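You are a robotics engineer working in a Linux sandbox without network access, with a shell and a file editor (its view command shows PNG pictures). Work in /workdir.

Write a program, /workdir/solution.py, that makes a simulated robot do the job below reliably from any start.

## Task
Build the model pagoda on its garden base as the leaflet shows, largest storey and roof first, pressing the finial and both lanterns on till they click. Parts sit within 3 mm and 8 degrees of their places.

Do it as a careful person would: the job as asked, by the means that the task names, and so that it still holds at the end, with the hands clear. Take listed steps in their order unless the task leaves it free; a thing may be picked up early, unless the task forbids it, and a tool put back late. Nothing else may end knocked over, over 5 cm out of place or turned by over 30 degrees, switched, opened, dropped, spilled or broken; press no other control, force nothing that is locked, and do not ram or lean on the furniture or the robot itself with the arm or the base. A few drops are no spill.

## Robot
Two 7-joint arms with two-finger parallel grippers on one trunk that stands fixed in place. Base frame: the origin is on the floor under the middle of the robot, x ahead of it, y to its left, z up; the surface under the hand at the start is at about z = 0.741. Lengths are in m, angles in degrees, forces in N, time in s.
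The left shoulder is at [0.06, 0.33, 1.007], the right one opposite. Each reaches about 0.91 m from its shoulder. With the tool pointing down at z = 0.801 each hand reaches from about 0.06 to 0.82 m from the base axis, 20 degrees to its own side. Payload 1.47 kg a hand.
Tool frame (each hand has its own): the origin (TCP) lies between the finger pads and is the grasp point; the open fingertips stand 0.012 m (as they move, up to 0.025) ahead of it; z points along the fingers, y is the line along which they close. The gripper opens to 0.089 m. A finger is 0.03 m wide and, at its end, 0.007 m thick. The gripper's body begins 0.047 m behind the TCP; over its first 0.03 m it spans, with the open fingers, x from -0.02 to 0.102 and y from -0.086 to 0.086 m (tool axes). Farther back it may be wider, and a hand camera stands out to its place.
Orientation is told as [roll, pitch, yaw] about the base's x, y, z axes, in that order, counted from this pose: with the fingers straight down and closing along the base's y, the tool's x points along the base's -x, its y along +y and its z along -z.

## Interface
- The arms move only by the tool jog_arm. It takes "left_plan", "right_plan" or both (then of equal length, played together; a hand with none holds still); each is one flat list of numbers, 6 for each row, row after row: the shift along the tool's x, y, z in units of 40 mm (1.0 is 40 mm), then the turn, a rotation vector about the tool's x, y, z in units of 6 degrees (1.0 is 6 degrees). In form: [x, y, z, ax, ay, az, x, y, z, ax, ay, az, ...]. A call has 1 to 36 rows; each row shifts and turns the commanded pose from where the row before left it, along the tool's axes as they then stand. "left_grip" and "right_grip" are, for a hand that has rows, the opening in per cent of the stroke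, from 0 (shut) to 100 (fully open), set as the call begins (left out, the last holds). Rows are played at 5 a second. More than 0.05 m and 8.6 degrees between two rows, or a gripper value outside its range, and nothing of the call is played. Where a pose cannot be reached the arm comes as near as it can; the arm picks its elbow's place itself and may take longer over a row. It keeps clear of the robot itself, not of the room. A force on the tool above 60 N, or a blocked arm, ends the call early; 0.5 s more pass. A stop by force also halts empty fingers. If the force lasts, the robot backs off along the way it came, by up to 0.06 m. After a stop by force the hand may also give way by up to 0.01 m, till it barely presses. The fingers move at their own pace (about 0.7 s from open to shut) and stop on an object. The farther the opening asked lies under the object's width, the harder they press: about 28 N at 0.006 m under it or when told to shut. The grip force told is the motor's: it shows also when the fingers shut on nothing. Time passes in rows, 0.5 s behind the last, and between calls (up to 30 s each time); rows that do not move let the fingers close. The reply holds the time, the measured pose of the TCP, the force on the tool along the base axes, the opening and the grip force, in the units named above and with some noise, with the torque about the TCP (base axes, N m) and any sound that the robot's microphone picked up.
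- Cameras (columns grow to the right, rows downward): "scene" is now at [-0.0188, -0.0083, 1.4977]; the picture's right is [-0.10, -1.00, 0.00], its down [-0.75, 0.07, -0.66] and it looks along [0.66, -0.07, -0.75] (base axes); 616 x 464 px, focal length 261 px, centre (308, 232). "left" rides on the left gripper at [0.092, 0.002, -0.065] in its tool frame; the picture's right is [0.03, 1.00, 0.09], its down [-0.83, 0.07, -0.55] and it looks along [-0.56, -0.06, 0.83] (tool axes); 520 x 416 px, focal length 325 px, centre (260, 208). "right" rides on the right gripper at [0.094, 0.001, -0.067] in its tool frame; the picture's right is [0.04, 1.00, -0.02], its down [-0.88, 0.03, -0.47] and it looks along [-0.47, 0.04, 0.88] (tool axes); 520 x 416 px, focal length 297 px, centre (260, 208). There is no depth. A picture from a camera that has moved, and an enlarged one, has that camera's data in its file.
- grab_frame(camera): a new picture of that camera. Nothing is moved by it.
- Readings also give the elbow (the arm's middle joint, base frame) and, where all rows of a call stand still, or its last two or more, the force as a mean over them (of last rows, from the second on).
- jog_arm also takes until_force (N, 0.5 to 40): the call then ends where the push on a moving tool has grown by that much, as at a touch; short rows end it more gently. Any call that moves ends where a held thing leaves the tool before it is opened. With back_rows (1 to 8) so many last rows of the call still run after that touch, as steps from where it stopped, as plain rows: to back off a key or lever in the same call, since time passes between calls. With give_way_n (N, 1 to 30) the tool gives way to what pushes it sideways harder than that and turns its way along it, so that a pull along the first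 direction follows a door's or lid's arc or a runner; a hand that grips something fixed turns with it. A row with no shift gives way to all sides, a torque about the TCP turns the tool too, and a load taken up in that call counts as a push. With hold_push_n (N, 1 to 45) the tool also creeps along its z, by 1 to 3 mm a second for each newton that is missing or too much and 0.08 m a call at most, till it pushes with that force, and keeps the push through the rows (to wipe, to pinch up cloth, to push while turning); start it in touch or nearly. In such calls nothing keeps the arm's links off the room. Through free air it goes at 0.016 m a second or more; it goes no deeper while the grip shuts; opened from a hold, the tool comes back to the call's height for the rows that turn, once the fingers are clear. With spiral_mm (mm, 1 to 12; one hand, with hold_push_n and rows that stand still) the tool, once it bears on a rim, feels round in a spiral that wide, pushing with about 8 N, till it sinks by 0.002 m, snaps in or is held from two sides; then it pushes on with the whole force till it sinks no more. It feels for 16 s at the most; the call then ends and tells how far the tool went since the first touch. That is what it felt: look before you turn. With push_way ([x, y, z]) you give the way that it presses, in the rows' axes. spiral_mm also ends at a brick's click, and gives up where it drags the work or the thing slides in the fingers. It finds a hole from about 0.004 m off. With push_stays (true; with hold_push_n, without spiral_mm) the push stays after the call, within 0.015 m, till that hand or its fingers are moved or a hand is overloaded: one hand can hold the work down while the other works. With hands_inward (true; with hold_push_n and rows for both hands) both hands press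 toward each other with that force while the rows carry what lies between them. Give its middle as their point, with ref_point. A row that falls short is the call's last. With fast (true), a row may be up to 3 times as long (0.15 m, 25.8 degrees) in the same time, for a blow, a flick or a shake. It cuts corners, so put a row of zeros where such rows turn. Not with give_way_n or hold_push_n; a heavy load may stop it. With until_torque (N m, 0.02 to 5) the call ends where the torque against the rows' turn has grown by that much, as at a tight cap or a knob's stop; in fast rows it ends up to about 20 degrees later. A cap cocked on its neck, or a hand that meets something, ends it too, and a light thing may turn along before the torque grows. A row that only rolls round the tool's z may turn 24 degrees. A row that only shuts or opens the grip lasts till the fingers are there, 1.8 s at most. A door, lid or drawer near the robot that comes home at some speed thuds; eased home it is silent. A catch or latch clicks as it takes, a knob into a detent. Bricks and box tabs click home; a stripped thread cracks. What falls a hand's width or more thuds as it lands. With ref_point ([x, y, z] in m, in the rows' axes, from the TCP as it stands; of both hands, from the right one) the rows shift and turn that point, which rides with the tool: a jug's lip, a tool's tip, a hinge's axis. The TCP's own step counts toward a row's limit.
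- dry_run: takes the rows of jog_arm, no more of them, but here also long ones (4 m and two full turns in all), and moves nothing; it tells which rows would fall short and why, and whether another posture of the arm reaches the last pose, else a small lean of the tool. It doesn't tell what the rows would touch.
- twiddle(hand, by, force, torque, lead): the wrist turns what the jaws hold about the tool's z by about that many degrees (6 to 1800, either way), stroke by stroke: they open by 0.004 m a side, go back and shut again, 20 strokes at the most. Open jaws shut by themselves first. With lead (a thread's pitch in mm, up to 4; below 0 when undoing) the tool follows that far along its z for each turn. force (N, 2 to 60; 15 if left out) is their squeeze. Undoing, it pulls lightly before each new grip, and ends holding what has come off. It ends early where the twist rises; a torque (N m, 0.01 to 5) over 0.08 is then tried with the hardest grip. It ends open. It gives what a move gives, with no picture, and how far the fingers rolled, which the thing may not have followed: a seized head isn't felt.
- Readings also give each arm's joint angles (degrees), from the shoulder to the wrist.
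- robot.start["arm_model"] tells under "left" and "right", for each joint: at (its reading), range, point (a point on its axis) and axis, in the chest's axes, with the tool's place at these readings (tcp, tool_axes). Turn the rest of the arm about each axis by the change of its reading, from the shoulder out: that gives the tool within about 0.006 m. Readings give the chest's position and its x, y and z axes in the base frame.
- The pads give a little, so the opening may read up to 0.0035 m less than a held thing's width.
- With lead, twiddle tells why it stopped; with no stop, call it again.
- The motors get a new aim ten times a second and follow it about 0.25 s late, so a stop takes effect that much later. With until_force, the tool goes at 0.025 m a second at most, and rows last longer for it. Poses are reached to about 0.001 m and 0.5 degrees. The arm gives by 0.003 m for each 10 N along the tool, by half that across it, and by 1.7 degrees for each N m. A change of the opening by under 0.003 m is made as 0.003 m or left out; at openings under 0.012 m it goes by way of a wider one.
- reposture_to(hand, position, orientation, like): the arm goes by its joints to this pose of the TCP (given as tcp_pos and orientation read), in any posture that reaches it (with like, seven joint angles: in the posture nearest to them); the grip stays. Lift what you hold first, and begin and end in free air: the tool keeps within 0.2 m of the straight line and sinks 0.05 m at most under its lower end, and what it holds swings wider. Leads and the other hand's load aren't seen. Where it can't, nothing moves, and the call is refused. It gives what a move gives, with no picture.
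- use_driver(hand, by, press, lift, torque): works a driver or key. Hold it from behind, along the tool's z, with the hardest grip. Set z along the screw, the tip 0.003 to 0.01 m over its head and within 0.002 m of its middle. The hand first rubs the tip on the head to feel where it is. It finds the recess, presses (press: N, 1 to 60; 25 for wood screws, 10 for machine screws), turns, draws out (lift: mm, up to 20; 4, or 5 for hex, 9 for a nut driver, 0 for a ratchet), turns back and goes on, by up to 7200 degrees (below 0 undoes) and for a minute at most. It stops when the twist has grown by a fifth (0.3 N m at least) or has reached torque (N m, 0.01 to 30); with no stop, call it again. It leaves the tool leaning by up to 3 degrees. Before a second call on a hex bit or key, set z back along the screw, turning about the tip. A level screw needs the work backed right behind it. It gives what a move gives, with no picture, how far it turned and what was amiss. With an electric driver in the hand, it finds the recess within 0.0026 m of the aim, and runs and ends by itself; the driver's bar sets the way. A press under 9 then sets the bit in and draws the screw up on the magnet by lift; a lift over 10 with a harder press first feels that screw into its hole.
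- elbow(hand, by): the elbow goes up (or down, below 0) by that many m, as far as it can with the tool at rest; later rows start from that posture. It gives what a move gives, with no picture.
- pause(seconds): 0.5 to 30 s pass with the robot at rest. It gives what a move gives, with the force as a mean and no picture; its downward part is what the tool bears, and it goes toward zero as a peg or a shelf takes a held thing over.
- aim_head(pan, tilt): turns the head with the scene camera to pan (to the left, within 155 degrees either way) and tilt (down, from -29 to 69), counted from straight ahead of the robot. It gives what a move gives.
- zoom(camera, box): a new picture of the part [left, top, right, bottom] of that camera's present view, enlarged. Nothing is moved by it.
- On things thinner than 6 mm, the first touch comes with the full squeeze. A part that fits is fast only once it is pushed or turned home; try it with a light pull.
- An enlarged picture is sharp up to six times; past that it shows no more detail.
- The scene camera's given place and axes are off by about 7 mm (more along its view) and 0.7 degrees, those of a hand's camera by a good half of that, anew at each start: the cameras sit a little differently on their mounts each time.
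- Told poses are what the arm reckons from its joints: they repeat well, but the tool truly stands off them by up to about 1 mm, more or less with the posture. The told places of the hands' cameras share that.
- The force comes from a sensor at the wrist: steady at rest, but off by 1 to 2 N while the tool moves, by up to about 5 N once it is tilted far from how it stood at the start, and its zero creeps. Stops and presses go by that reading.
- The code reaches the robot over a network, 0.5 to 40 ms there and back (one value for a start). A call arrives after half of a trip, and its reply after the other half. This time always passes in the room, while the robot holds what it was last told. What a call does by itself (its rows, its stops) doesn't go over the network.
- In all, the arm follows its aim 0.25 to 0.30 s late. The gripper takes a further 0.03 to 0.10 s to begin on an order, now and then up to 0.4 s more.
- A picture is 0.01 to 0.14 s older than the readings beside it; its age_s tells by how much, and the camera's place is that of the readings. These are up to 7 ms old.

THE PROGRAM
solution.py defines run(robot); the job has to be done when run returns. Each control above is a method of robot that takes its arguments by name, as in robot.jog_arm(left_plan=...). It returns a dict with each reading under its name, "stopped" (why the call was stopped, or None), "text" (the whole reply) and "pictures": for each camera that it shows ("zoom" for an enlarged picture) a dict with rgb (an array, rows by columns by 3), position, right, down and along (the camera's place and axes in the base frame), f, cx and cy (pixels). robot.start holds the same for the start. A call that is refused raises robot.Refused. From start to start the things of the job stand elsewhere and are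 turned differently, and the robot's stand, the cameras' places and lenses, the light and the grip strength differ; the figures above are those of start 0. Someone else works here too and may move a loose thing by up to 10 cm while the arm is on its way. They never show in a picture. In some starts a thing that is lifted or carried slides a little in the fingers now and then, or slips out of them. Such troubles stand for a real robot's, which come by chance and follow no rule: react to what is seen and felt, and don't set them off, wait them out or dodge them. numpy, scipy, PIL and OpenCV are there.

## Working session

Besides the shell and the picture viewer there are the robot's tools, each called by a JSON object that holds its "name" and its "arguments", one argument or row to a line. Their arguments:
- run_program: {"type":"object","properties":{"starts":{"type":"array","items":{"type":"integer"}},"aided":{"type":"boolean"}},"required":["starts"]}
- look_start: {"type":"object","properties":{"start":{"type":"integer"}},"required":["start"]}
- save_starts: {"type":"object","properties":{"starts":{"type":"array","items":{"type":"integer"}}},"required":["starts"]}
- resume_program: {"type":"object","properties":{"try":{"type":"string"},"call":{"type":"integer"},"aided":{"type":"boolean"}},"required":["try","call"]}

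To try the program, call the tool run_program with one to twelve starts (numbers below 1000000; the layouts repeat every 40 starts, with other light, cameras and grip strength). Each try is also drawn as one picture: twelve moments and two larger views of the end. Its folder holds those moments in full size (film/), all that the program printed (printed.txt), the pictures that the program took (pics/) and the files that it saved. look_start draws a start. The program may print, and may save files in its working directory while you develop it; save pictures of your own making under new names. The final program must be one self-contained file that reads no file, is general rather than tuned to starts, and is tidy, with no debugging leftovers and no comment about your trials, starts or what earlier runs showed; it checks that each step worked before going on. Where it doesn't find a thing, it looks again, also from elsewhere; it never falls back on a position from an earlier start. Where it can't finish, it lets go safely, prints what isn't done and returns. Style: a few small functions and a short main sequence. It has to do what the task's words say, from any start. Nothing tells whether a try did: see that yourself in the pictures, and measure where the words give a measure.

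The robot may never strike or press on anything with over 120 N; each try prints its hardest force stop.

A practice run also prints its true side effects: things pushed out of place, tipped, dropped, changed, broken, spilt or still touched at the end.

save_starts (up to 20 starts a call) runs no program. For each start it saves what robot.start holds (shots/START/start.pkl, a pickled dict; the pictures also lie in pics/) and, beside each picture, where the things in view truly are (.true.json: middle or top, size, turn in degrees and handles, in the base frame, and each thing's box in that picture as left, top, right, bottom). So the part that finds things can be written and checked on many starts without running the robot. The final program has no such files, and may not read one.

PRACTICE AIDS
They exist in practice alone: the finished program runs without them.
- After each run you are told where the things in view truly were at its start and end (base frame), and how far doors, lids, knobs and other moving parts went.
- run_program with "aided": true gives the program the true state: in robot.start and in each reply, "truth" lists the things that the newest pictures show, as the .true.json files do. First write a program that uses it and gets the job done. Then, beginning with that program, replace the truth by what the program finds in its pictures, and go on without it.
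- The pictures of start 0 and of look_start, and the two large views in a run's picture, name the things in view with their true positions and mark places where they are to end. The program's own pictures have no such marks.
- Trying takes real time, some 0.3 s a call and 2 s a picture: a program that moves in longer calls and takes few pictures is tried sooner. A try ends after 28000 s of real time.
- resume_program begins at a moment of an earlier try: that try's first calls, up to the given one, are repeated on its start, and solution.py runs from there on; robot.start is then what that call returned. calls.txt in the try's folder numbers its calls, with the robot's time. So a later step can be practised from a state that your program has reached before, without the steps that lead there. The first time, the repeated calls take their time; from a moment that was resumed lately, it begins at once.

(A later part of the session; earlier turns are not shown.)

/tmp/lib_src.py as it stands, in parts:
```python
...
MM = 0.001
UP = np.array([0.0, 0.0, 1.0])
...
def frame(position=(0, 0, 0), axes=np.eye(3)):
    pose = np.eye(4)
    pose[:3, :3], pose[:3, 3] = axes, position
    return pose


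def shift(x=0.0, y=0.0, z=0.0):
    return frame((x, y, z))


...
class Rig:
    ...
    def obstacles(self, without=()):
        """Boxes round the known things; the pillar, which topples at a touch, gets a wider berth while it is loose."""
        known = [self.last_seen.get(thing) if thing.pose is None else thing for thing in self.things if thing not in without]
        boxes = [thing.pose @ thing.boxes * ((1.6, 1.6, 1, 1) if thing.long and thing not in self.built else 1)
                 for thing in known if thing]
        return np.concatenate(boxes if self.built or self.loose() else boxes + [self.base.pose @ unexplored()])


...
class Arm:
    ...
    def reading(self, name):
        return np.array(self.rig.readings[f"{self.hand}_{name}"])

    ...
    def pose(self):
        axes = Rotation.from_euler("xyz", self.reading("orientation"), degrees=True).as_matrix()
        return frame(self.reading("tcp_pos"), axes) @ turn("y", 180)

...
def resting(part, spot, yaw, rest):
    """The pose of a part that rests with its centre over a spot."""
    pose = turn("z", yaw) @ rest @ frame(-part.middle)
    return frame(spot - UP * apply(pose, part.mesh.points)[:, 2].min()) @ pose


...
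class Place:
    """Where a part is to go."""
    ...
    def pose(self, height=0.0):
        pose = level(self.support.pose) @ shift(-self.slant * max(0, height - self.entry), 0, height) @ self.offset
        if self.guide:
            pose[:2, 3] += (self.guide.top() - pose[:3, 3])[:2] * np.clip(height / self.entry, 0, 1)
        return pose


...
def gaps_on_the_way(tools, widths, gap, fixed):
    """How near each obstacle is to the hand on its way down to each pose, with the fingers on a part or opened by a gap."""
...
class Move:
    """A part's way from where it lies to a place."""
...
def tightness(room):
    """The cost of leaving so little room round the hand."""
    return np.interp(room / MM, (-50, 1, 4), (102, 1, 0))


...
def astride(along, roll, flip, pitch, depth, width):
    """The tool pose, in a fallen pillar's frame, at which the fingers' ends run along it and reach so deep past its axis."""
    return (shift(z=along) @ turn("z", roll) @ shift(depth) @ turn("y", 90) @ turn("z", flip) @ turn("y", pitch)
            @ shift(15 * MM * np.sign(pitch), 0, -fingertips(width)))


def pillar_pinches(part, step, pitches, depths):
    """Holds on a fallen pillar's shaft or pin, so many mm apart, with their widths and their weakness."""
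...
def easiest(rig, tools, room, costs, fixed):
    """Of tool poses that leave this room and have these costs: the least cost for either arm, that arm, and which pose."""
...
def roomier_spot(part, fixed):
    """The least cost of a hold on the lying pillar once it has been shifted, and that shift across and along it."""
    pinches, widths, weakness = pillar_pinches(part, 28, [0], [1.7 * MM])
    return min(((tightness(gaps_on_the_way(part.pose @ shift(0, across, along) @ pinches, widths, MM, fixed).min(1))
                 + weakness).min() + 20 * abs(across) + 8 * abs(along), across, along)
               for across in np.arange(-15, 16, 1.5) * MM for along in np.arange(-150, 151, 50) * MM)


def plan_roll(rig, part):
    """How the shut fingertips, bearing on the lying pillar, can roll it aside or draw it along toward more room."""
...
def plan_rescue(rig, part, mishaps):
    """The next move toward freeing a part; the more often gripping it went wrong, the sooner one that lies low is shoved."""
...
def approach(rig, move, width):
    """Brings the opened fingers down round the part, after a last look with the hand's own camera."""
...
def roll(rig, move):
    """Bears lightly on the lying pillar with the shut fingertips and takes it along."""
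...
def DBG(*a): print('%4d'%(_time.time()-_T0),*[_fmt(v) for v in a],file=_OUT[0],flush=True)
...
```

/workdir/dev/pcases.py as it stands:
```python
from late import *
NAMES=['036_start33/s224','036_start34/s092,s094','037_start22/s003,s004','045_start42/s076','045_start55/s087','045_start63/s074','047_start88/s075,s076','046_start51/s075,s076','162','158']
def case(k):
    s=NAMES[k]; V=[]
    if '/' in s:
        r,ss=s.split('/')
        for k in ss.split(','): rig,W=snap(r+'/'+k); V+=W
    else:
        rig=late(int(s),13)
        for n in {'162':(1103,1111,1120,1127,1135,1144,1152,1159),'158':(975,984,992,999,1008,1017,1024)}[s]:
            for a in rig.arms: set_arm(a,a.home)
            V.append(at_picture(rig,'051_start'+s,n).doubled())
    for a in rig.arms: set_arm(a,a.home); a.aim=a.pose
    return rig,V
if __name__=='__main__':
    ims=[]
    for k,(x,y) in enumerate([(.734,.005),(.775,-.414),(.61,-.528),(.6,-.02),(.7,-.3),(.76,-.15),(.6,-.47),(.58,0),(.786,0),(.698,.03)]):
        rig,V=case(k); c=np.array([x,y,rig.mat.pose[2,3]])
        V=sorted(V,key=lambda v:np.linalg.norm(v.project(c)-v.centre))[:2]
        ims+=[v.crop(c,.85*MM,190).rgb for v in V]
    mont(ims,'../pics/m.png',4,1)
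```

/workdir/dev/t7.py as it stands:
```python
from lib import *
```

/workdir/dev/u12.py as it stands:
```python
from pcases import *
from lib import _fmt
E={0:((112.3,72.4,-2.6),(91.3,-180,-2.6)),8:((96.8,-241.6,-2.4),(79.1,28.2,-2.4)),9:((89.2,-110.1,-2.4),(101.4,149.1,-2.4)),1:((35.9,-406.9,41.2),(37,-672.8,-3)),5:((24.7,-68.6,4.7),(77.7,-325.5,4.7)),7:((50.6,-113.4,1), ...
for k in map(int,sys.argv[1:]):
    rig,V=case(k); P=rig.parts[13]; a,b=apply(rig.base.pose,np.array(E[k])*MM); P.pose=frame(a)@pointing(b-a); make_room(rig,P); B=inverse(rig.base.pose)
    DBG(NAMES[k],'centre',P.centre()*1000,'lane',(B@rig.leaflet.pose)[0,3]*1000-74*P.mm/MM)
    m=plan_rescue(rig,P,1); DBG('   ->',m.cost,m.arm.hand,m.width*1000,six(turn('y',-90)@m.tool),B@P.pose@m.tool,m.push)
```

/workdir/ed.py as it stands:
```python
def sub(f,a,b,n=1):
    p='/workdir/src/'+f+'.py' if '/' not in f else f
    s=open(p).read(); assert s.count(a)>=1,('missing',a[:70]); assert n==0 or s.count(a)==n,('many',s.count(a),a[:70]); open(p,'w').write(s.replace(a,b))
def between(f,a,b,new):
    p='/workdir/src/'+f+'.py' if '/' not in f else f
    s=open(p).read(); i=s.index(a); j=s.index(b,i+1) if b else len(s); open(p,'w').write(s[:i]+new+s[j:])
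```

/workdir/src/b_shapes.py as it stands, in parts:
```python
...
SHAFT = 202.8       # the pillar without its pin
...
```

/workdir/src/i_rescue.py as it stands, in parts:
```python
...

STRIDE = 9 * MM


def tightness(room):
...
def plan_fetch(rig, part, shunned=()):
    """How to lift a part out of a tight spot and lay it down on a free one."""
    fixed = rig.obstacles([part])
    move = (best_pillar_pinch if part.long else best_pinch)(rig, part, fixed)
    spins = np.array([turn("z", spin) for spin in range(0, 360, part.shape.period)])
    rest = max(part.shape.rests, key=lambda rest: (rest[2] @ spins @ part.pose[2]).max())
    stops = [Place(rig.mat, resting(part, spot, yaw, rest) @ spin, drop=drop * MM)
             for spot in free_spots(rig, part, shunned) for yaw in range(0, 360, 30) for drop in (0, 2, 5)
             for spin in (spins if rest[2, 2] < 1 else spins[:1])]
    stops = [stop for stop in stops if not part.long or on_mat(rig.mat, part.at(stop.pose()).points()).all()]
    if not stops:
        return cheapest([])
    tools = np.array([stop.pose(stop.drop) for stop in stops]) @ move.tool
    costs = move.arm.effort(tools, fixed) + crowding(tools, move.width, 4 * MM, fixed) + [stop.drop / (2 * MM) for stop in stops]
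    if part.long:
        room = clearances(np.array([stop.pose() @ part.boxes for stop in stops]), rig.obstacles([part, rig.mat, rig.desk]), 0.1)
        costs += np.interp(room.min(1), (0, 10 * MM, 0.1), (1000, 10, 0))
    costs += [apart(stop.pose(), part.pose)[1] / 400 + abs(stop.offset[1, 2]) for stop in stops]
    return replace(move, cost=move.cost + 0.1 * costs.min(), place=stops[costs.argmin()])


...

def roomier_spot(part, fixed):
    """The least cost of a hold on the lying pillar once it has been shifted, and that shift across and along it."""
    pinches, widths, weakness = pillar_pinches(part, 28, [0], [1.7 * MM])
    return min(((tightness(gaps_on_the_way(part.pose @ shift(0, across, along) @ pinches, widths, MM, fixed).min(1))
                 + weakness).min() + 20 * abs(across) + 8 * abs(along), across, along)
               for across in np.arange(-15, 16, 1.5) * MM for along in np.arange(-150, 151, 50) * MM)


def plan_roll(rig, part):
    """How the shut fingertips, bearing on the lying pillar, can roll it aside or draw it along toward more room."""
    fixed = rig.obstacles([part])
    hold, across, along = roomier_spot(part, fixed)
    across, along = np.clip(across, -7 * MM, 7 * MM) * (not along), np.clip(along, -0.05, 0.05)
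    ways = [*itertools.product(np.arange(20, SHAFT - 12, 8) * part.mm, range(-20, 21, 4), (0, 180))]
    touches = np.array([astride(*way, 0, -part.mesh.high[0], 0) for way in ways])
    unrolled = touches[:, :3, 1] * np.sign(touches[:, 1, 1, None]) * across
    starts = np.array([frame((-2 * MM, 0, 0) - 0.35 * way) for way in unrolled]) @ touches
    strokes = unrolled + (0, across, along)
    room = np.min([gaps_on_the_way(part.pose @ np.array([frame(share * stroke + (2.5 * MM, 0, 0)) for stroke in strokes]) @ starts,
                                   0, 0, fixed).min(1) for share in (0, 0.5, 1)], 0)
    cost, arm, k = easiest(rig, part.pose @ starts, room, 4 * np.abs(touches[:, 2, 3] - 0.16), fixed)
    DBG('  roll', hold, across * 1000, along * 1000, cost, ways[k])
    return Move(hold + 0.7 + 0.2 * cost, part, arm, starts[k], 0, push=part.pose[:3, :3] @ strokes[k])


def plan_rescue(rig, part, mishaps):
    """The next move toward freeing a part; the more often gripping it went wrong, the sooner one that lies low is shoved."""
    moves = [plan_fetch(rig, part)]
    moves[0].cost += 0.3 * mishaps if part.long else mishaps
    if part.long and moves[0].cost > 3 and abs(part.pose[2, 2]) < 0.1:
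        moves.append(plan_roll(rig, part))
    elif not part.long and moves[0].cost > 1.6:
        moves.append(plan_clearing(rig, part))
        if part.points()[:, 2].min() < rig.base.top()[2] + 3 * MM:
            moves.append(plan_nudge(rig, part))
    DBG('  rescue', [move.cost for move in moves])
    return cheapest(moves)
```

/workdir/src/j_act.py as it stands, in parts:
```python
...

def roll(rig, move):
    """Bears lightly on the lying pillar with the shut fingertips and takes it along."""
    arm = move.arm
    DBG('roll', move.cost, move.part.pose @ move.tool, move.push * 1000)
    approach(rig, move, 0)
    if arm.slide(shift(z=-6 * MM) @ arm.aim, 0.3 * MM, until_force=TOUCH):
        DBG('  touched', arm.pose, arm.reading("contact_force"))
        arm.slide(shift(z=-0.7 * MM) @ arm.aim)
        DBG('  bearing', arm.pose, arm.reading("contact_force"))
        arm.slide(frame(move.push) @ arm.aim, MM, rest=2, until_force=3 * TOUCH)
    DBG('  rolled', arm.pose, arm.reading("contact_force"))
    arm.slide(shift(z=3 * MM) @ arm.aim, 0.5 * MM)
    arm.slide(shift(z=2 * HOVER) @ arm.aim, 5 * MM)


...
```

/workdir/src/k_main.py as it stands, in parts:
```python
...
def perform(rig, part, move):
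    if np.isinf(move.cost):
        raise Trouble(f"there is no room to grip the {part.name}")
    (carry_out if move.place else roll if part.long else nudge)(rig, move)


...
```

```bash
cd /workdir && cat > /tmp/e7.py <<'EOF'
from ed import *
sub('i_rescue','''    stops = [Place(rig.mat, resting(part, spot, yaw, rest) @ spin, drop=drop * MM)
             for spot in free_spots(rig, part, shunned) for yaw in range(0, 360, 30) for drop in (0, 2, 5)
             for spin in (spins if rest[2, 2] < 1 else spins[:1])]
''','''    spots = PILLAR_BEDS if part.long else free_spots(rig, part, shunned)
    stops = [Place(rig.mat, resting(part, spot, yaw, rest) @ spin, drop=drop * MM) for spot in spots
             for yaw in range(0, 360, 30) for drop in (0, 2, 5) for spin in (spins if rest[2, 2] < 1 else spins[:1])]
''')
sub('i_rescue','STRIDE = 9 * MM\n','STRIDE = 9 * MM\nPILLAR_BEDS = np.array([(x, y, 0) for x in (-0.06, -0.02, 0.02, 0.06) for y in (-0.27, -0.22, 0.22, 0.27)])\n')
between('i_rescue','def roomier_spot(','def plan_rescue(','''def roomier_spot(part, fixed):
    """The least cost of a hold on the lying pillar once it has been shifted, and that shift across and along it."""
    pinches, widths, weakness = pillar_pinches(part, 28, [0], [1.7 * MM])

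    def cost(across, along):
        room = gaps_on_the_way(part.pose @ shift(0, across, along) @ pinches, widths, MM, fixed).min(1)
        return (tightness(room) + weakness).min() + 20 * abs(across) + 8 * abs(along)

    shifts = itertools.product(np.arange(-18, 19, 1.5) * MM, np.arange(-150, 151, 50) * MM)
    return min((cost(*way), *way) for way in shifts if any(way))


def plan_drag(rig, part):
    """How the fingertips, bearing on the lying pillar, can take it toward more room:
    a little apart, they draw it along; shut, they roll it aside."""
    fixed, radius = rig.obstacles([part]), part.mesh.high[0]
    hold, across, along = roomier_spot(part, fixed)
    across, along, width = (0, np.clip(along, -0.06, 0.06), radius) if along else (np.clip(across, -7 * MM, 7 * MM), 0, 0)
    ways = np.array([*itertools.product(np.arange(4, SHAFT, 8) * part.mm, range(-20, 21, 4), (0, 180), (0, 15, -15))])
    starts = np.array([astride(*way, -np.sqrt(radius ** 2 - width ** 2 / 4), width) for way in ways])
    unrolled = starts[:, :3, 1] * np.sign(starts[:, 1, 1, None]) * across
    starts[:, :3, 3] -= 0.35 * unrolled
    tools, strokes = part.pose @ starts, (unrolled + (0, across, along)) @ part.pose[:3, :3].T
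    room = np.min([gaps_on_the_way([frame(share * stroke - UP * MM) for stroke in strokes] @ tools, width, 0, fixed)
                   for share in (0, 0.5, 1)], (0, 2))
    cost, arm, k = easiest(rig, tools, room, np.abs(ways - (0.17, 0, 0, 0)) @ (4, 0.03, 0, 0.02), fixed)
    DBG('  drag plan', hold, across * 1000, along * 1000, cost, ways[k])
    return Move(hold + 0.7 + 0.2 * cost, part, arm, shift(-2 * MM) @ starts[k], width, push=strokes[k])


''')
sub('i_rescue','plan_roll(rig, part)','plan_drag(rig, part)')
sub('j_act','''def roll(rig, move):
    """Bears lightly on the lying pillar with the shut fingertips and takes it along."""''','''def drag(rig, move):
    """Bears lightly on the lying pillar with the fingertips and takes it along."""''')
sub('j_act','''    DBG('roll', move.cost, move.part.pose @ move.tool, move.push * 1000)
    approach(rig, move, 0)
''','''    DBG('drag', move.cost, move.part.pose @ move.tool, move.push * 1000)
    approach(rig, move, move.width)
    start = arm.pose
''')
sub('j_act','''    DBG('  rolled', arm.pose, arm.reading("contact_force"))
''','''    DBG('  dragged', arm.pose, arm.reading("contact_force"))
    move.part.pose = shift(*(arm.pose - start)[:2, 3] * (1 if move.width else 0.5)) @ move.part.pose
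''')
sub('k_main','else roll if part.long','else drag if part.long')
EOF
PYTHONPATH=. python3 /tmp/e7.py; cd dev; (python3 u12.py 0 8 1 > /tmp/a.txt 2>&1 & python3 u12.py 9 5 7 > /tmp/b.txt 2>&1; wait); cat /tmp/a.txt /tmp/b.txt; grep -h "=====" ../runs/052_*/dbg.txt; cat sim.py | head -60
```

```text
   0 036_start33/s224 centre [732.97 2.65 752.76] lane 31.987
   3   easiest 2.994 1 <728.7 -87.2 778.7 y94.0 t160.9> 1.005 30 1.005
  10   easiest inf 0 <741.0 125.6 779.6 y90.8 t160.0> -38.077 0 -3.176
  10   drag plan 2.427 0 -50.000 inf [0.00 -20.00 0.00 0.00]
  10   rescue [3.62 inf]
  10    -> 3.616 right 4.606 [-216.42 -5.53 -26.02 -11.93 14.95 -1.57] <88.8 -142.8 23.4 y88.4 t160.9> None
  11 162 centre [784.71 4.69 746.14] lane 25.677
  14   easiest inf 0 <804.6 -108.3 770.0 y-80.0 t180.0> -14.679 0 0.215
  21   easiest 2.226 1 <783.2 -37.2 776.7 y-75.8 t158.2> 3.039 154 3.440
  21   drag plan 5.164 0 -60.000 2.226 [0.09 -16.00 0.00 -15.00]
  21   rescue [inf 6.31]
  21    -> 6.310 right 4.868 [-94.21 8.77 -32.59 15.91 -14.90 -2.09] <81.9 -148.2 30.2 y-82.0 t158.2> [0.01 -0.06 0.00]
  21 036_start34/s092,s094 centre [772.89 -417.66 768.79] lane 27.403
  25   easiest 0.594 1 <763.5 -397.7 792.6 y-84.1 t158.0> 7.302 6141 10.000
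  26   rescue [1.90]
  26    -> 1.900 right 9.807 [-110.33 -7.29 -20.02 -0.00 31.26 177.28] <29.1 -519.1 42.9 y-89.8 t158.0> None
   0 158 centre [696.96 30.06 744.01] lane 30.682
   3   easiest 2.488 1 <695.7 -72.0 770.0 y92.9 t163.5> 0.918 7 1.582
   9   easiest inf 0 <689.5 -95.9 770.9 y-88.9 t160.0> -33.158 0 -6.872
   9   drag plan 2.436 0 50.000 inf [0.00 -20.00 0.00 0.00]
   9   rescue [3.13 inf]
   9    -> 3.125 right 9.439 [-27.74 3.18 -25.94 -23.33 -10.84 177.24] <87.3 -82.2 23.5 y89.2 t163.5> None
  10 045_start63/s074 centre [761.09 -150.67 762.13] lane 28.882
  14   easiest 1.893 1 <758.4 -151.6 785.1 y-71.9 t173.0> 1.378 4208 3.647
  24   easiest 0.648 1 <770.1 -189.6 790.9 y-71.9 t172.0> 7.246 912 8.415
  24   drag plan 0.977 -1.500 0 0.648 [0.17 8.00 180.00 0.00]
  24   rescue [3.05 1.81]
  24    -> 1.807 right 0 [-170.95 -3.51 -30.73 -0.00 12.56 179.57] <55.8 -236.7 35.4 y-78.3 t172.0> [-0.00 -0.00 -0.00]
  25 046_start51/s075,s076 centre [629.93 -76.95 864.04] lane 35.973
  29   easiest 0.764 1 <636.9 -98.5 864.5 y-68.2 t110.9> 10.000 8834 10.000
  29   rescue [1.15]
  29    -> 1.153 right 9.271 [-119.75 1.48 -21.23 4.00 0.00 -0.00] <42.6 -91.8 120.4 y-73.3 t110.9> None
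 335 ===== 0 left lantern call 124 t 154.800
 334 ===== 0 left lantern call 123 t 156.500
 338 ===== 0 left lantern call 126 t 161.200
 345 ===== 0 left lantern call 129 t 156.700
# kinematic rehearsal: perfect sight, no physics.  python3 sim.py LAYOUT|RUN/state00 ...
import warnings; warnings.simplefilter("ignore")
import lib,os
from t7 import *
G=lib.__dict__
class Bot:
    class Refused(Exception): pass
    n=0
    def out(s,arm,q,width=None):
        T=arm.kinematics.chain([q])[2][0]; h=arm.hand; s.n+=1
        r={h+'_tcp_pos':T[:3,3],h+'_orientation':Rotation.from_matrix((T@turn('y',180))[:3,:3]).as_euler('xyz',degrees=True),h+'_joint angles':np.array(q),'stopped':None,'t':0}
        if width is not None: r[h+'_width']=width
        return r
    def reposture_to(s,hand,position,orientation,like): s.rp+=1; return s.out(s.rig.arms[HANDS.index(hand)],like)
    def jog_arm(s,**a):
        arm=[x for x in s.rig.arms if x.hand+'_plan' in a][0]; T=arm.aim; q=arm.reading('joint angles')
        rows=np.reshape(a[arm.hand+'_plan'],(-1,6))*np.repeat([.04,np.radians(6)],3)
        for r in rows: T=T@twist(r)
        Q,ok=arm.kinematics.solve([T],q)
        if not ok[0]: print('   ROW FALLS SHORT',arm.hand,Q[0].round())
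        w=a.get(arm.hand+'_grip'); w=None if w is None else w/100*OPEN
        for m in (s.move,s.move and s.move.onward):
            if w is not None and m and m.arm is arm and abs(w-max(0,m.width-.007))<1e-5: w=m.width
        r=s.out(arm,Q[0],w)
        if s.pressing and len(rows)==1: r['heard']='snap'
        return r
    def aim_head(s,**a): return dict(t=0)
    pause=aim_head
bot=Bot()
class V:
    def __init__(s,p): s.pose=p
Camera.whole=lambda c: V([a.pose@a.mount for a in c.rig.arms if a.camera is c][0] if c.name!='scene' else np.eye(4))
Camera.close_up=lambda c,w,*a:w
for n in ('settle','track','certainty','watch'): G[n]=lambda *a,**k:0.5
G['guess']=lambda rig,part,*a,**k:(0.5,part.pose)
for n in ('check_neighbours','check_model'): G[n]=lambda *a:None
_co,_pr,_va=carry_out,press,vantage
f=lambda T:'h%.0f t%.0f'%(bearing(np.cross(UP,T[:3,1])),np.degrees(np.arctan2(T[2,0],-T[2,2])))
def co(rig,m):
    bot.move=m; a,b=m.part.pose@m.tool,m.place.pose()@m.tool; mat=m.place.support is rig.mat
    if m.cost>float(os.environ.get('C',3.5)) or mat: print('  %s %s c%.1f w%.0f %s>%s %s'%(m.part.name,m.arm.hand[0],m.cost,m.width*1e3,f(a),f(b),'(mat)'*mat))
    _co(rig,m)
def pr(rig,part):
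    bot.pressing=True; bot.move=None
    try: _pr(rig,part)
    finally: bot.pressing=False
G['carry_out'],G['press']=co,pr
_D=DBG
def D(*a):
    if 'TROUBLE' in str(a[0]) or a[0] in('boxed in','nudge','  hand over','  tight route') or os.environ.get('V'): print('  ',*[lib._fmt(v) for v in a])
G['DBG']=D
def load(s):
    if '/' in s: rig=RESTORE(None,pickle.load(open(f'/workdir/runs/{s}.pkl','rb')))
    else:
        rig,_,S=scene(int(s)); Q=pickle.load(open(f'../data/p{s}.pkl','rb'))
        for p in rig.parts: p.pose=Q[p.name]
    rig.robot=bot; bot.rig=rig; bot.move=None; bot.pressing=False; bot.rp=0
    for a in rig.arms: rig.readings.update(bot.out(a,a.home_posture)); a.aim=a.pose
    return rig
if __name__=='__main__':
```

```bash
cd /workdir && ls && wc -l src/*.py && cat src/k_main.py
```

```text
bak
build.py
data
dev
ed.py
lg.py
mk.py
mont.py
pics
runs
seq.py
shots
sm.sh
solution.py
src
start0
tab.py
tab2.py
   174 src/a_geometry.py
   182 src/b_shapes.py
   187 src/c_vision.py
    99 src/c_vmatch.py
    97 src/d_kinematics.py
   305 src/e_robot.py
   155 src/f_setup.py
   337 src/g_survey.py
   127 src/h_look.py
   220 src/i_plan.py
   212 src/i_rescue.py
   367 src/j_act.py
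   134 src/k_main.py
  2596 total
# ---------------------------------------------------------------- the job

def follow_base(rig, whole):
    """Notes any shift of the garden base, and with it of all that is built on it."""
    view, base = rig.head.close_up(whole, rig.base.centre(), 0.15), rig.base
    poses = [about(base, turn("z", yaw)) for yaw in sorted(range(-30, 31, 2), key=abs)]
    found = base.at(match(base, [view], poses, ball(0.11, 1.5 * MM), 1.5 * MM, rig.things)[1])
    score = settle(rig, found, [view], (3, 3, 0.01, 0.01, 0.01, 2))
    DBG('  base', score, untwist(inverse(base.pose) @ found.pose) * np.repeat([1000, 57.3], 3))
    SNAP('base', [view], [found], rig)
    if score > FAINT and np.any(np.greater(apart(base.pose, found.pose), (1.2 * MM, 1))):
        motion = found.pose @ inverse(base.pose)
        for thing in (base, *rig.built):
            thing.pose = motion @ thing.pose


def check_model(rig):
    """Looks the model over with the head camera; an uppermost part that is not in its place no longer counts as built."""
    for arm in rig.arms:
        arm.retire()
    whole, seats = rig.head.whole(), places(rig)
    follow_base(rig, whole)
    buried = [thing for part in rig.built for thing in (seats[part].support, seats[part].guide)]
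    for part in [part for part in rig.built if part not in buried and presence(rig, part, rig.head, whole) < ABSENT]:
        if all(np.linalg.norm(other.centre() - part.centre()) > other.radius for other in rig.loose()):
            inspect(rig, part)
            if part.pose is None or not seated(part, seats[part]):
                rig.built.remove(part)
                raise Trouble(f"the {part.name} is no longer in its place")
    rig.vouched = rig.built[-1:]


def locate(rig, part):
    """Finds just how a part lies, and where its neighbours are."""
    for _ in range(4):
        survey(rig, part)
        inspect(rig, part)
        if all(other.pose is not None or other in rig.unfound for other in rig.parts):
            return
    survey(rig, part)


def perform(rig, part, move):
    if np.isinf(move.cost):
        raise Trouble(f"there is no room to grip the {part.name}")
    (carry_out if move.place else drag if part.long else nudge)(rig, move)


def will_be_boxed_in(rig, part):
    """Whether a loose part will be hard to take once the parts before it are in their places."""
    if part.pose is None or np.linalg.norm(under(rig, part) - rig.base.pose[:3, 3]) > 0.18:
        return False
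    seats, poses = places(rig), {other: other.pose for other in rig.parts[:rig.parts.index(part)]}
    for other in poses:
        other.pose = seats[other].pose()
    cost = plan(rig, part, seats[part]).cost
    for other, pose in poses.items():
        other.pose = pose
    return cost > HARD


def clear_site(rig):
    """Moves those parts away that the model would box in."""
    for part in rig.loose():
        for attempt in range(4):
            if not will_be_boxed_in(rig, part):
                break
            DBG('boxed in', part.name, part.pose)
            with contextlib.suppress(Trouble):
                locate(rig, part)
                perform(rig, part, plan_rescue(rig, part, attempt / 2))


def mount(rig, part, mishaps):
    """Gets a part to its place, by as many moves as that takes, and presses it home if it is to click."""
    place = places(rig)[part]
    for _ in range(16):
        locate(rig, part)
        if mishaps:
            check_model(rig)
        if not seated(part, place):
            move = plan(rig, part, place)
            if move.cost + 2 * max(0, mishaps - 1) > HARD and (part.fallen() or not part.long):
                rescue = plan_rescue(rig, part, mishaps)
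                move = rescue if rescue.cost + 5 < move.cost + 2 * mishaps else move
            perform(rig, part, move)
            mishaps = 0
        if seated(part, place):
            if place.clicks and not rig.clicked:
                press(rig, part)
                part.pose = place.pose()
            rig.built, rig.clicked = [*rig.built, part], False
            return
    raise Trouble(f"the {part.name} could not be brought to its place")


def build(rig):
    """Mounts the parts in the leaflet's order and checks the model; a part that gives trouble is tried again."""
    mishaps = dict.fromkeys(rig.parts, 0)
    while True:
        try:
            for part in rig.parts:
                if part not in rig.built:
                    mount(rig, part, mishaps[part])
                    mishaps[part] += 1      # if it has to be mounted again, it has come off
            return check_model(rig)
        except Trouble:
            DBG('TROUBLE', __import__('sys').exc_info()[1])
            mishaps[part] += 1
            if mishaps[part] > 6:
                raise


def twice_if_needed(step, *arguments):
    try:
        step(*arguments)
    except Trouble:
        DBG('TROUBLE', __import__('sys').exc_info()[1])
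        step(*arguments)


def run(robot):
    rig = Rig(robot)
    try:
        twice_if_needed(get_ready, rig)
        twice_if_needed(survey, rig, rig.parts[0])
        clear_site(rig)
        build(rig)
    except Trouble as trouble:
        left = [name for name in kit() if name not in [part.name for part in rig.built]]
        print(f"Stopped, because {trouble}. Not done: {', '.join(left) or 'the last check'}.")
    for arm in rig.arms:
        with contextlib.suppress(Trouble):
            arm.retire()
```

```bash
cd /workdir && cat src/i_rescue.py
```

```text
# ---------------------------------------------------------------- getting parts out of tight spots

STRIDE = 9 * MM
PILLAR_BEDS = np.array([(x, y, 0) for x in (-0.06, -0.02, 0.02, 0.06) for y in (-0.27, -0.22, 0.22, 0.27)])


def tightness(room):
    """The cost of leaving so little room round the hand."""
    return np.interp(room / MM, (-50, 1, 4), (102, 1, 0))


def by_sampling(point, judge):
    """The best of many tool poses with the point between the fingertips, after some rounds of small changes to the good
    ones. The judge tells which of them it keeps, with the room that each leaves, its cost and one more finding."""
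    draws, tip = RANDOM.uniform((0, -35, -45, -13, -5, 2), (360, 75, 45, 13, 5, 8), (8000, 6)), shift(z=fingertips(0))
    tools = [frame(point) @ attitude(heading, tilt) @ turn("x", roll) @ frame(np.array(inside) * MM) @ inverse(tip)
             for heading, tilt, roll, *inside in draws]
    for spread in (2, 1.5, 1.2, 0.9, 0.6, 0.4, 0.2, 0):
        tools, room, costs, findings = judge(np.array(tools))
        costs = costs + tightness(room)
        k, *_ = order = np.argsort(costs)
        good = order[np.sort(np.unique(np.round(3 * tools[order, :3, :2]), axis=0, return_index=True)[1])[:int(10 + 60 * spread)]]
        best = costs[k] if room[k] > 0.3 * MM else np.inf, tools[k], findings[k]
        changes = RANDOM.normal(size=(len(good), 25, 6)) * np.repeat([MM, 0.05], 3) * spread * (np.arange(25) > 0)[:, None]
        tools = [tool @ tip @ twist(change) @ inverse(tip) for tool, some in zip(tools[good], changes) for change in some]
    DBG('  trial', best[0], 'room', room[k] * 1000, findings[k] * 1000)
    return best


def best_pinch(rig, part, fixed):
    """Any hold, at two nearly opposite points, that will do to lift a part from among these obstacles."""
    arm, points = nearer_arm(rig, part), np.linspace(*part.points()[part.mesh.edges.T], 16).reshape(-1, 3)
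    points = points[np.unique(np.round(points / (1.3 * MM)), axis=0, return_index=True)[1]]

    def centred(tool):
        x, y, z = apply(inverse(tool), points).T
        inset = np.minimum(15 * MM - np.abs(x), fingertips(min(np.ptp(y), OPEN)) - z)
        low, high = y[inset > -MM].min(initial=-MM), y[inset > -MM].max(initial=MM)
        a, b = ((inset > 1.8 * MM) & (np.abs(y - end) < 0.3 * MM) for end in (low, high))
        skew = np.hypot(x[a, None] - x[b], z[a, None] - z[b]).min(initial=1) / (high - low) + (high - low > OPEN - 15 * MM)
        depth = min(inset[a].max(initial=0), inset[b].max(initial=0))
        return skew, depth, tool @ shift(y=(low + high) / 2), min(high - low, OPEN)

    def judge(tools):
        holds = sorted(map(centred, tools), key=first)
        skews, depths, tools, widths = map(np.array, zip(holds[0], *(hold for hold in holds if hold[0] < 0.3)))
        costs = arm.effort(tools, fixed) + 4 * skews + shallowness(depths)
        return tools, gaps_on_the_way(tools, widths, 2 * MM, fixed).min(1), costs, widths

    cost, tool, width = by_sampling(part.centre(), judge)
    return Move(cost, part, arm, inverse(part.pose) @ tool, width)


def astride(along, roll, flip, pitch, depth, width):
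    """The tool pose, in a fallen pillar's frame, at which the fingers' ends run along it and reach so deep past its axis."""
    return (shift(z=along) @ turn("z", roll) @ shift(depth) @ turn("y", 90) @ turn("z", flip) @ turn("y", pitch)
            @ shift(15 * MM * np.sign(pitch), 0, -fingertips(width)))


def pillar_pinches(part, step, pitches, depths):
    """Holds on a fallen pillar's shaft or pin, so many mm apart, with their widths and their weakness."""
    spots = np.r_[20:SHAFT - 5:step, 250:SHAFT + 17:-step] * part.mm
    ways = np.array([*itertools.product(spots, (0, 2, -2, 4, -4, 7, -7, 12, -12, 20, -20), (0, 180), pitches, depths)])
    along, _, _, pitch, depth = ways.T
    widths = np.where(along < SHAFT * part.mm, 9.6, 4.8) * part.mm
    tools = np.array([astride(*way, width) for way, width in zip(ways, widths)])
    fits = clearances(np.array([tool @ hand_boxes(width + MM)[:2] for tool, width in zip(tools, widths)]),
                      np.array([part.boxes[0] * (0.7, 0.7, 1.02, 1)]))[:, 0] > 0
    weakness = (1 + np.abs(pitch) / 40) * MM / depth + 2 * np.abs(along - part.middle[2])
    return tools[fits], widths[fits], weakness[fits]


def easiest(rig, tools, room, costs, fixed):
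    """Of tool poses that leave this room and have these costs: the least cost for either arm, that arm, and which pose."""
    costs = np.where(room > 0.3 * MM, costs + tightness(room) + RANDOM.uniform(0, 0.2, len(costs)), np.inf)
    good = np.argsort(costs)[:600]
    costs = costs[good] + [arm.effort(tools[good], fixed) + arm.effort(shift(z=2 * HOVER) @ tools[good], fixed) for arm in rig.arms]
    arm, k = np.unravel_index(costs.argmin(), costs.shape)
    DBG('  easiest', costs.min(), arm, tools[good[k]], room[good[k]] * 1000, (room > 0.3 * MM).sum(), room.max() * 1000)
    return costs.min(), rig.arms[arm], good[k]


def best_pillar_pinch(rig, part, fixed):
    """The best hold anywhere along a fallen pillar."""
    pinches, widths, weakness = pillar_pinches(part, 8, (0, 15, -15, 30, -30, 45, -45), np.array([1, 1.7, 2.5, 3.5]) * MM)
    tools = part.pose @ pinches
    cost, arm, k = easiest(rig, tools, gaps_on_the_way(tools, widths, MM, fixed).min(1), weakness, fixed)
    return Move(cost, part, arm, pinches[k], widths[k])


def plan_fetch(rig, part, shunned=()):
    """How to lift a part out of a tight spot and lay it down on a free one."""
    fixed = rig.obstacles([part])
    move = (best_pillar_pinch if part.long else best_pinch)(rig, part, fixed)
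    spins = np.array([turn("z", spin) for spin in range(0, 360, part.shape.period)])
    rest = max(part.shape.rests, key=lambda rest: (rest[2] @ spins @ part.pose[2]).max())
    spots = PILLAR_BEDS if part.long else free_spots(rig, part, shunned)
    stops = [Place(rig.mat, resting(part, spot, yaw, rest) @ spin, drop=drop * MM) for spot in spots
             for yaw in range(0, 360, 30) for drop in (0, 2, 5) for spin in (spins if rest[2, 2] < 1 else spins[:1])]
    stops = [stop for stop in stops if not part.long or on_mat(rig.mat, part.at(stop.pose()).points()).all()]
    if not stops:
        return cheapest([])
    tools = np.array([stop.pose(stop.drop) for stop in stops]) @ move.tool
    costs = move.arm.effort(tools, fixed) + crowding(tools, move.width, 4 * MM, fixed) + [stop.drop / (2 * MM) for stop in stops]
    if part.long:
        room = clearances(np.array([stop.pose() @ part.boxes for stop in stops]), rig.obstacles([part, rig.mat, rig.desk]), 0.1)
        costs += np.interp(room.min(1), (0, 10 * MM, 0.1), (1000, 10, 0))
    costs += [apart(stop.pose(), part.pose)[1] / 400 + abs(stop.offset[1, 2]) for stop in stops]
    return replace(move, cost=move.cost + 0.1 * costs.min(), place=stops[costs.argmin()])


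def plan_clearing(rig, part):
    """How to lay aside the loose part that is most in the way of getting at this one."""
    others = [other for other in rig.loose() if other is not part and not other.long]
    wish = best_pinch(rig, part, rig.obstacles([part, *others]))
    tool = part.pose @ wish.tool
    gap, other = min([(gaps_on_the_way(tool[None], wish.width, 2 * MM, other.pose @ other.boxes).min(), other)
                      for other in others], key=first, default=(1, None))
    if gap > 2 * MM:
        return cheapest([])
    move = plan_fetch(rig, other, tool @ hand_boxes(wish.width))
    return replace(move, cost=move.cost + wish.cost + 1)


def gains_along(rig, part, way):
    """How much nearer a part comes to more room with each stride that it can slide this way."""
    fixed, floor = rig.obstacles([part]), rig.mat.pose[2, 3]
    tops, strides = fixed[:, 2, 3] + np.abs(fixed[:, 2, :3]).sum(1), np.array([frame(way * k * STRIDE) for k in range(10)])
    gaps, spots = clearances(strides[:, None] @ part.pose @ part.boxes, fixed, 0.12), part.centre() + strides[:, :3, 3]
    free = (gaps > np.minimum(gaps[0], 4 * MM) - 1.5 * MM)[:, tops > part.centre()[2] - 4 * MM].all(1)
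    free &= apply(inverse(rig.mat.pose), spots)[:, 0] > (-0.07 if way[0] < 0.2 else -1)
    near = np.clip(1 - gaps / np.clip(2 * (tops - floor), 0.02, 0.12), 0, 1)[:, tops > floor + MM]
    cramped = (near ** 2).sum(1) + 0.2 * ~on_mat(rig.mat, spots, 0)
    counts = 1 + np.flatnonzero(np.logical_and.accumulate(free[1:]))
    return np.maximum.accumulate(((cramped[0] - cramped[counts]) / counts)[::-1])[::-1] * counts


def best_shove(rig, part, way, gains):
    """How the shut fingers can come down behind a part and shove it this way, and how far."""
    arm, fixed = nearer_arm(rig, part), rig.obstacles([part])

    def judge(tools):
        x, y, z = ((part.centre() - tools[:, None, :3, 3]) @ tools[:, :3, :3])[:, 0].T
        tools = tools[(np.abs(x) < 13.5 * MM) & (np.abs(y) < 5.5 * MM) & (z < fingertips(0) - 1.5 * MM)]
        starts, touching = frame(way * ((part.points() - part.centre()) @ way).min()) @ tools, np.ones(len(tools), bool)
        while touching.any():
            starts[touching] = frame(-way * 2.5 * MM) @ starts[touching]
            touching[touching] = gaps_on_the_way(starts[touching], 0, 0, part.pose @ part.boxes).min(1) < 0.5 * MM
        rooms = np.tile(gaps_on_the_way(starts, 0, 0, fixed).min(1), (len(gains), 1))
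        for k in range(len(gains)):
            going = rooms[k] > (-5 * MM if k < 2 else 0)
            moved = frame(way * (k + 1) * STRIDE) @ starts[going, None] @ hand_boxes(0)
            rooms[k:, going] = np.minimum(rooms[k, going], clearances(moved, fixed, 4 * MM).min(1))
        last = np.maximum((rooms > MM).sum(0) - 1, 1)
        costs = 0.8 + 0.4 / np.maximum(gains[last], 0.01) + arm.effort(tools, fixed)
        return tools, rooms[last, range(len(last))], costs, np.c_[(starts - tools)[:, :3, 3] @ way, (last + 1) * STRIDE]

    cost, tool, (start, length) = by_sampling(part.centre(), judge)
    return Move(cost, part, arm, inverse(part.pose) @ frame(way * start) @ tool, 0, push=way * length)


def plan_nudge(rig, part):
    """The best shove along any of a few unlike ways that promise a part more room."""
    ways, moves = [(rig.mat.pose @ turn("z", degrees))[:3, 0] for degrees in range(0, 360, 15)], []
    for way, gains in sorted(((way, gains_along(rig, part, way)) for way in ways), key=lambda one: -one[1].max(initial=0)):
        if gains[1:].max(initial=0) > 0.1 and len(moves) < 3 and all(angle(way, move.push) > 50 for move in moves):
            moves.append(best_shove(rig, part, way, gains))
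    return cheapest(moves)


def roomier_spot(part, fixed):
    """The least cost of a hold on the lying pillar once it has been shifted, and that shift across and along it."""
    pinches, widths, weakness = pillar_pinches(part, 28, [0], [1.7 * MM])

    def cost(across, along):
        room = gaps_on_the_way(part.pose @ shift(0, across, along) @ pinches, widths, MM, fixed).min(1)
        return (tightness(room) + weakness).min() + 20 * abs(across) + 8 * abs(along)

    shifts = itertools.product(np.arange(-18, 19, 1.5) * MM, np.arange(-150, 151, 50) * MM)
    return min((cost(*way), *way) for way in shifts if any(way))


def plan_drag(rig, part):
    """How the fingertips, bearing on the lying pillar, can take it toward more room:
    a little apart, they draw it along; shut, they roll it aside."""
    fixed, radius = rig.obstacles([part]), part.mesh.high[0]
    hold, across, along = roomier_spot(part, fixed)
    across, along, width = (0, np.clip(along, -0.06, 0.06), radius) if along else (np.clip(across, -7 * MM, 7 * MM), 0, 0)
    ways = np.array([*itertools.product(np.arange(4, SHAFT, 8) * part.mm, range(-20, 21, 4), (0, 180), (0, 15, -15))])
    starts = np.array([astride(*way, -np.sqrt(radius ** 2 - width ** 2 / 4), width) for way in ways])
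    unrolled = starts[:, :3, 1] * np.sign(starts[:, 1, 1, None]) * across
    starts[:, :3, 3] -= 0.35 * unrolled
    tools, strokes = part.pose @ starts, (unrolled + (0, across, along)) @ part.pose[:3, :3].T
    room = np.min([gaps_on_the_way([frame(share * stroke - UP * MM) for stroke in strokes] @ tools, width, 0, fixed)
                   for share in (0, 0.5, 1)], (0, 2))
    cost, arm, k = easiest(rig, tools, room, np.abs(ways - (0.17, 0, 0, 0)) @ (4, 0.03, 0, 0.02), fixed)
    DBG('  drag plan', hold, across * 1000, along * 1000, cost, ways[k])
    return Move(hold + 0.7 + 0.2 * cost, part, arm, shift(-2 * MM) @ starts[k], width, push=strokes[k])


def plan_rescue(rig, part, mishaps):
    """The next move toward freeing a part; the more often gripping it went wrong, the sooner one that lies low is shoved."""
    moves = [plan_fetch(rig, part)]
    moves[0].cost += 0.3 * mishaps if part.long else mishaps
    if part.long and moves[0].cost > 3 and abs(part.pose[2, 2]) < 0.1:
        moves.append(plan_drag(rig, part))
    elif not part.long and moves[0].cost > 1.6:
        moves.append(plan_clearing(rig, part))
        if part.points()[:, 2].min() < rig.base.top()[2] + 3 * MM:
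            moves.append(plan_nudge(rig, part))
    DBG('  rescue', [move.cost for move in moves])
    return cheapest(moves)
```

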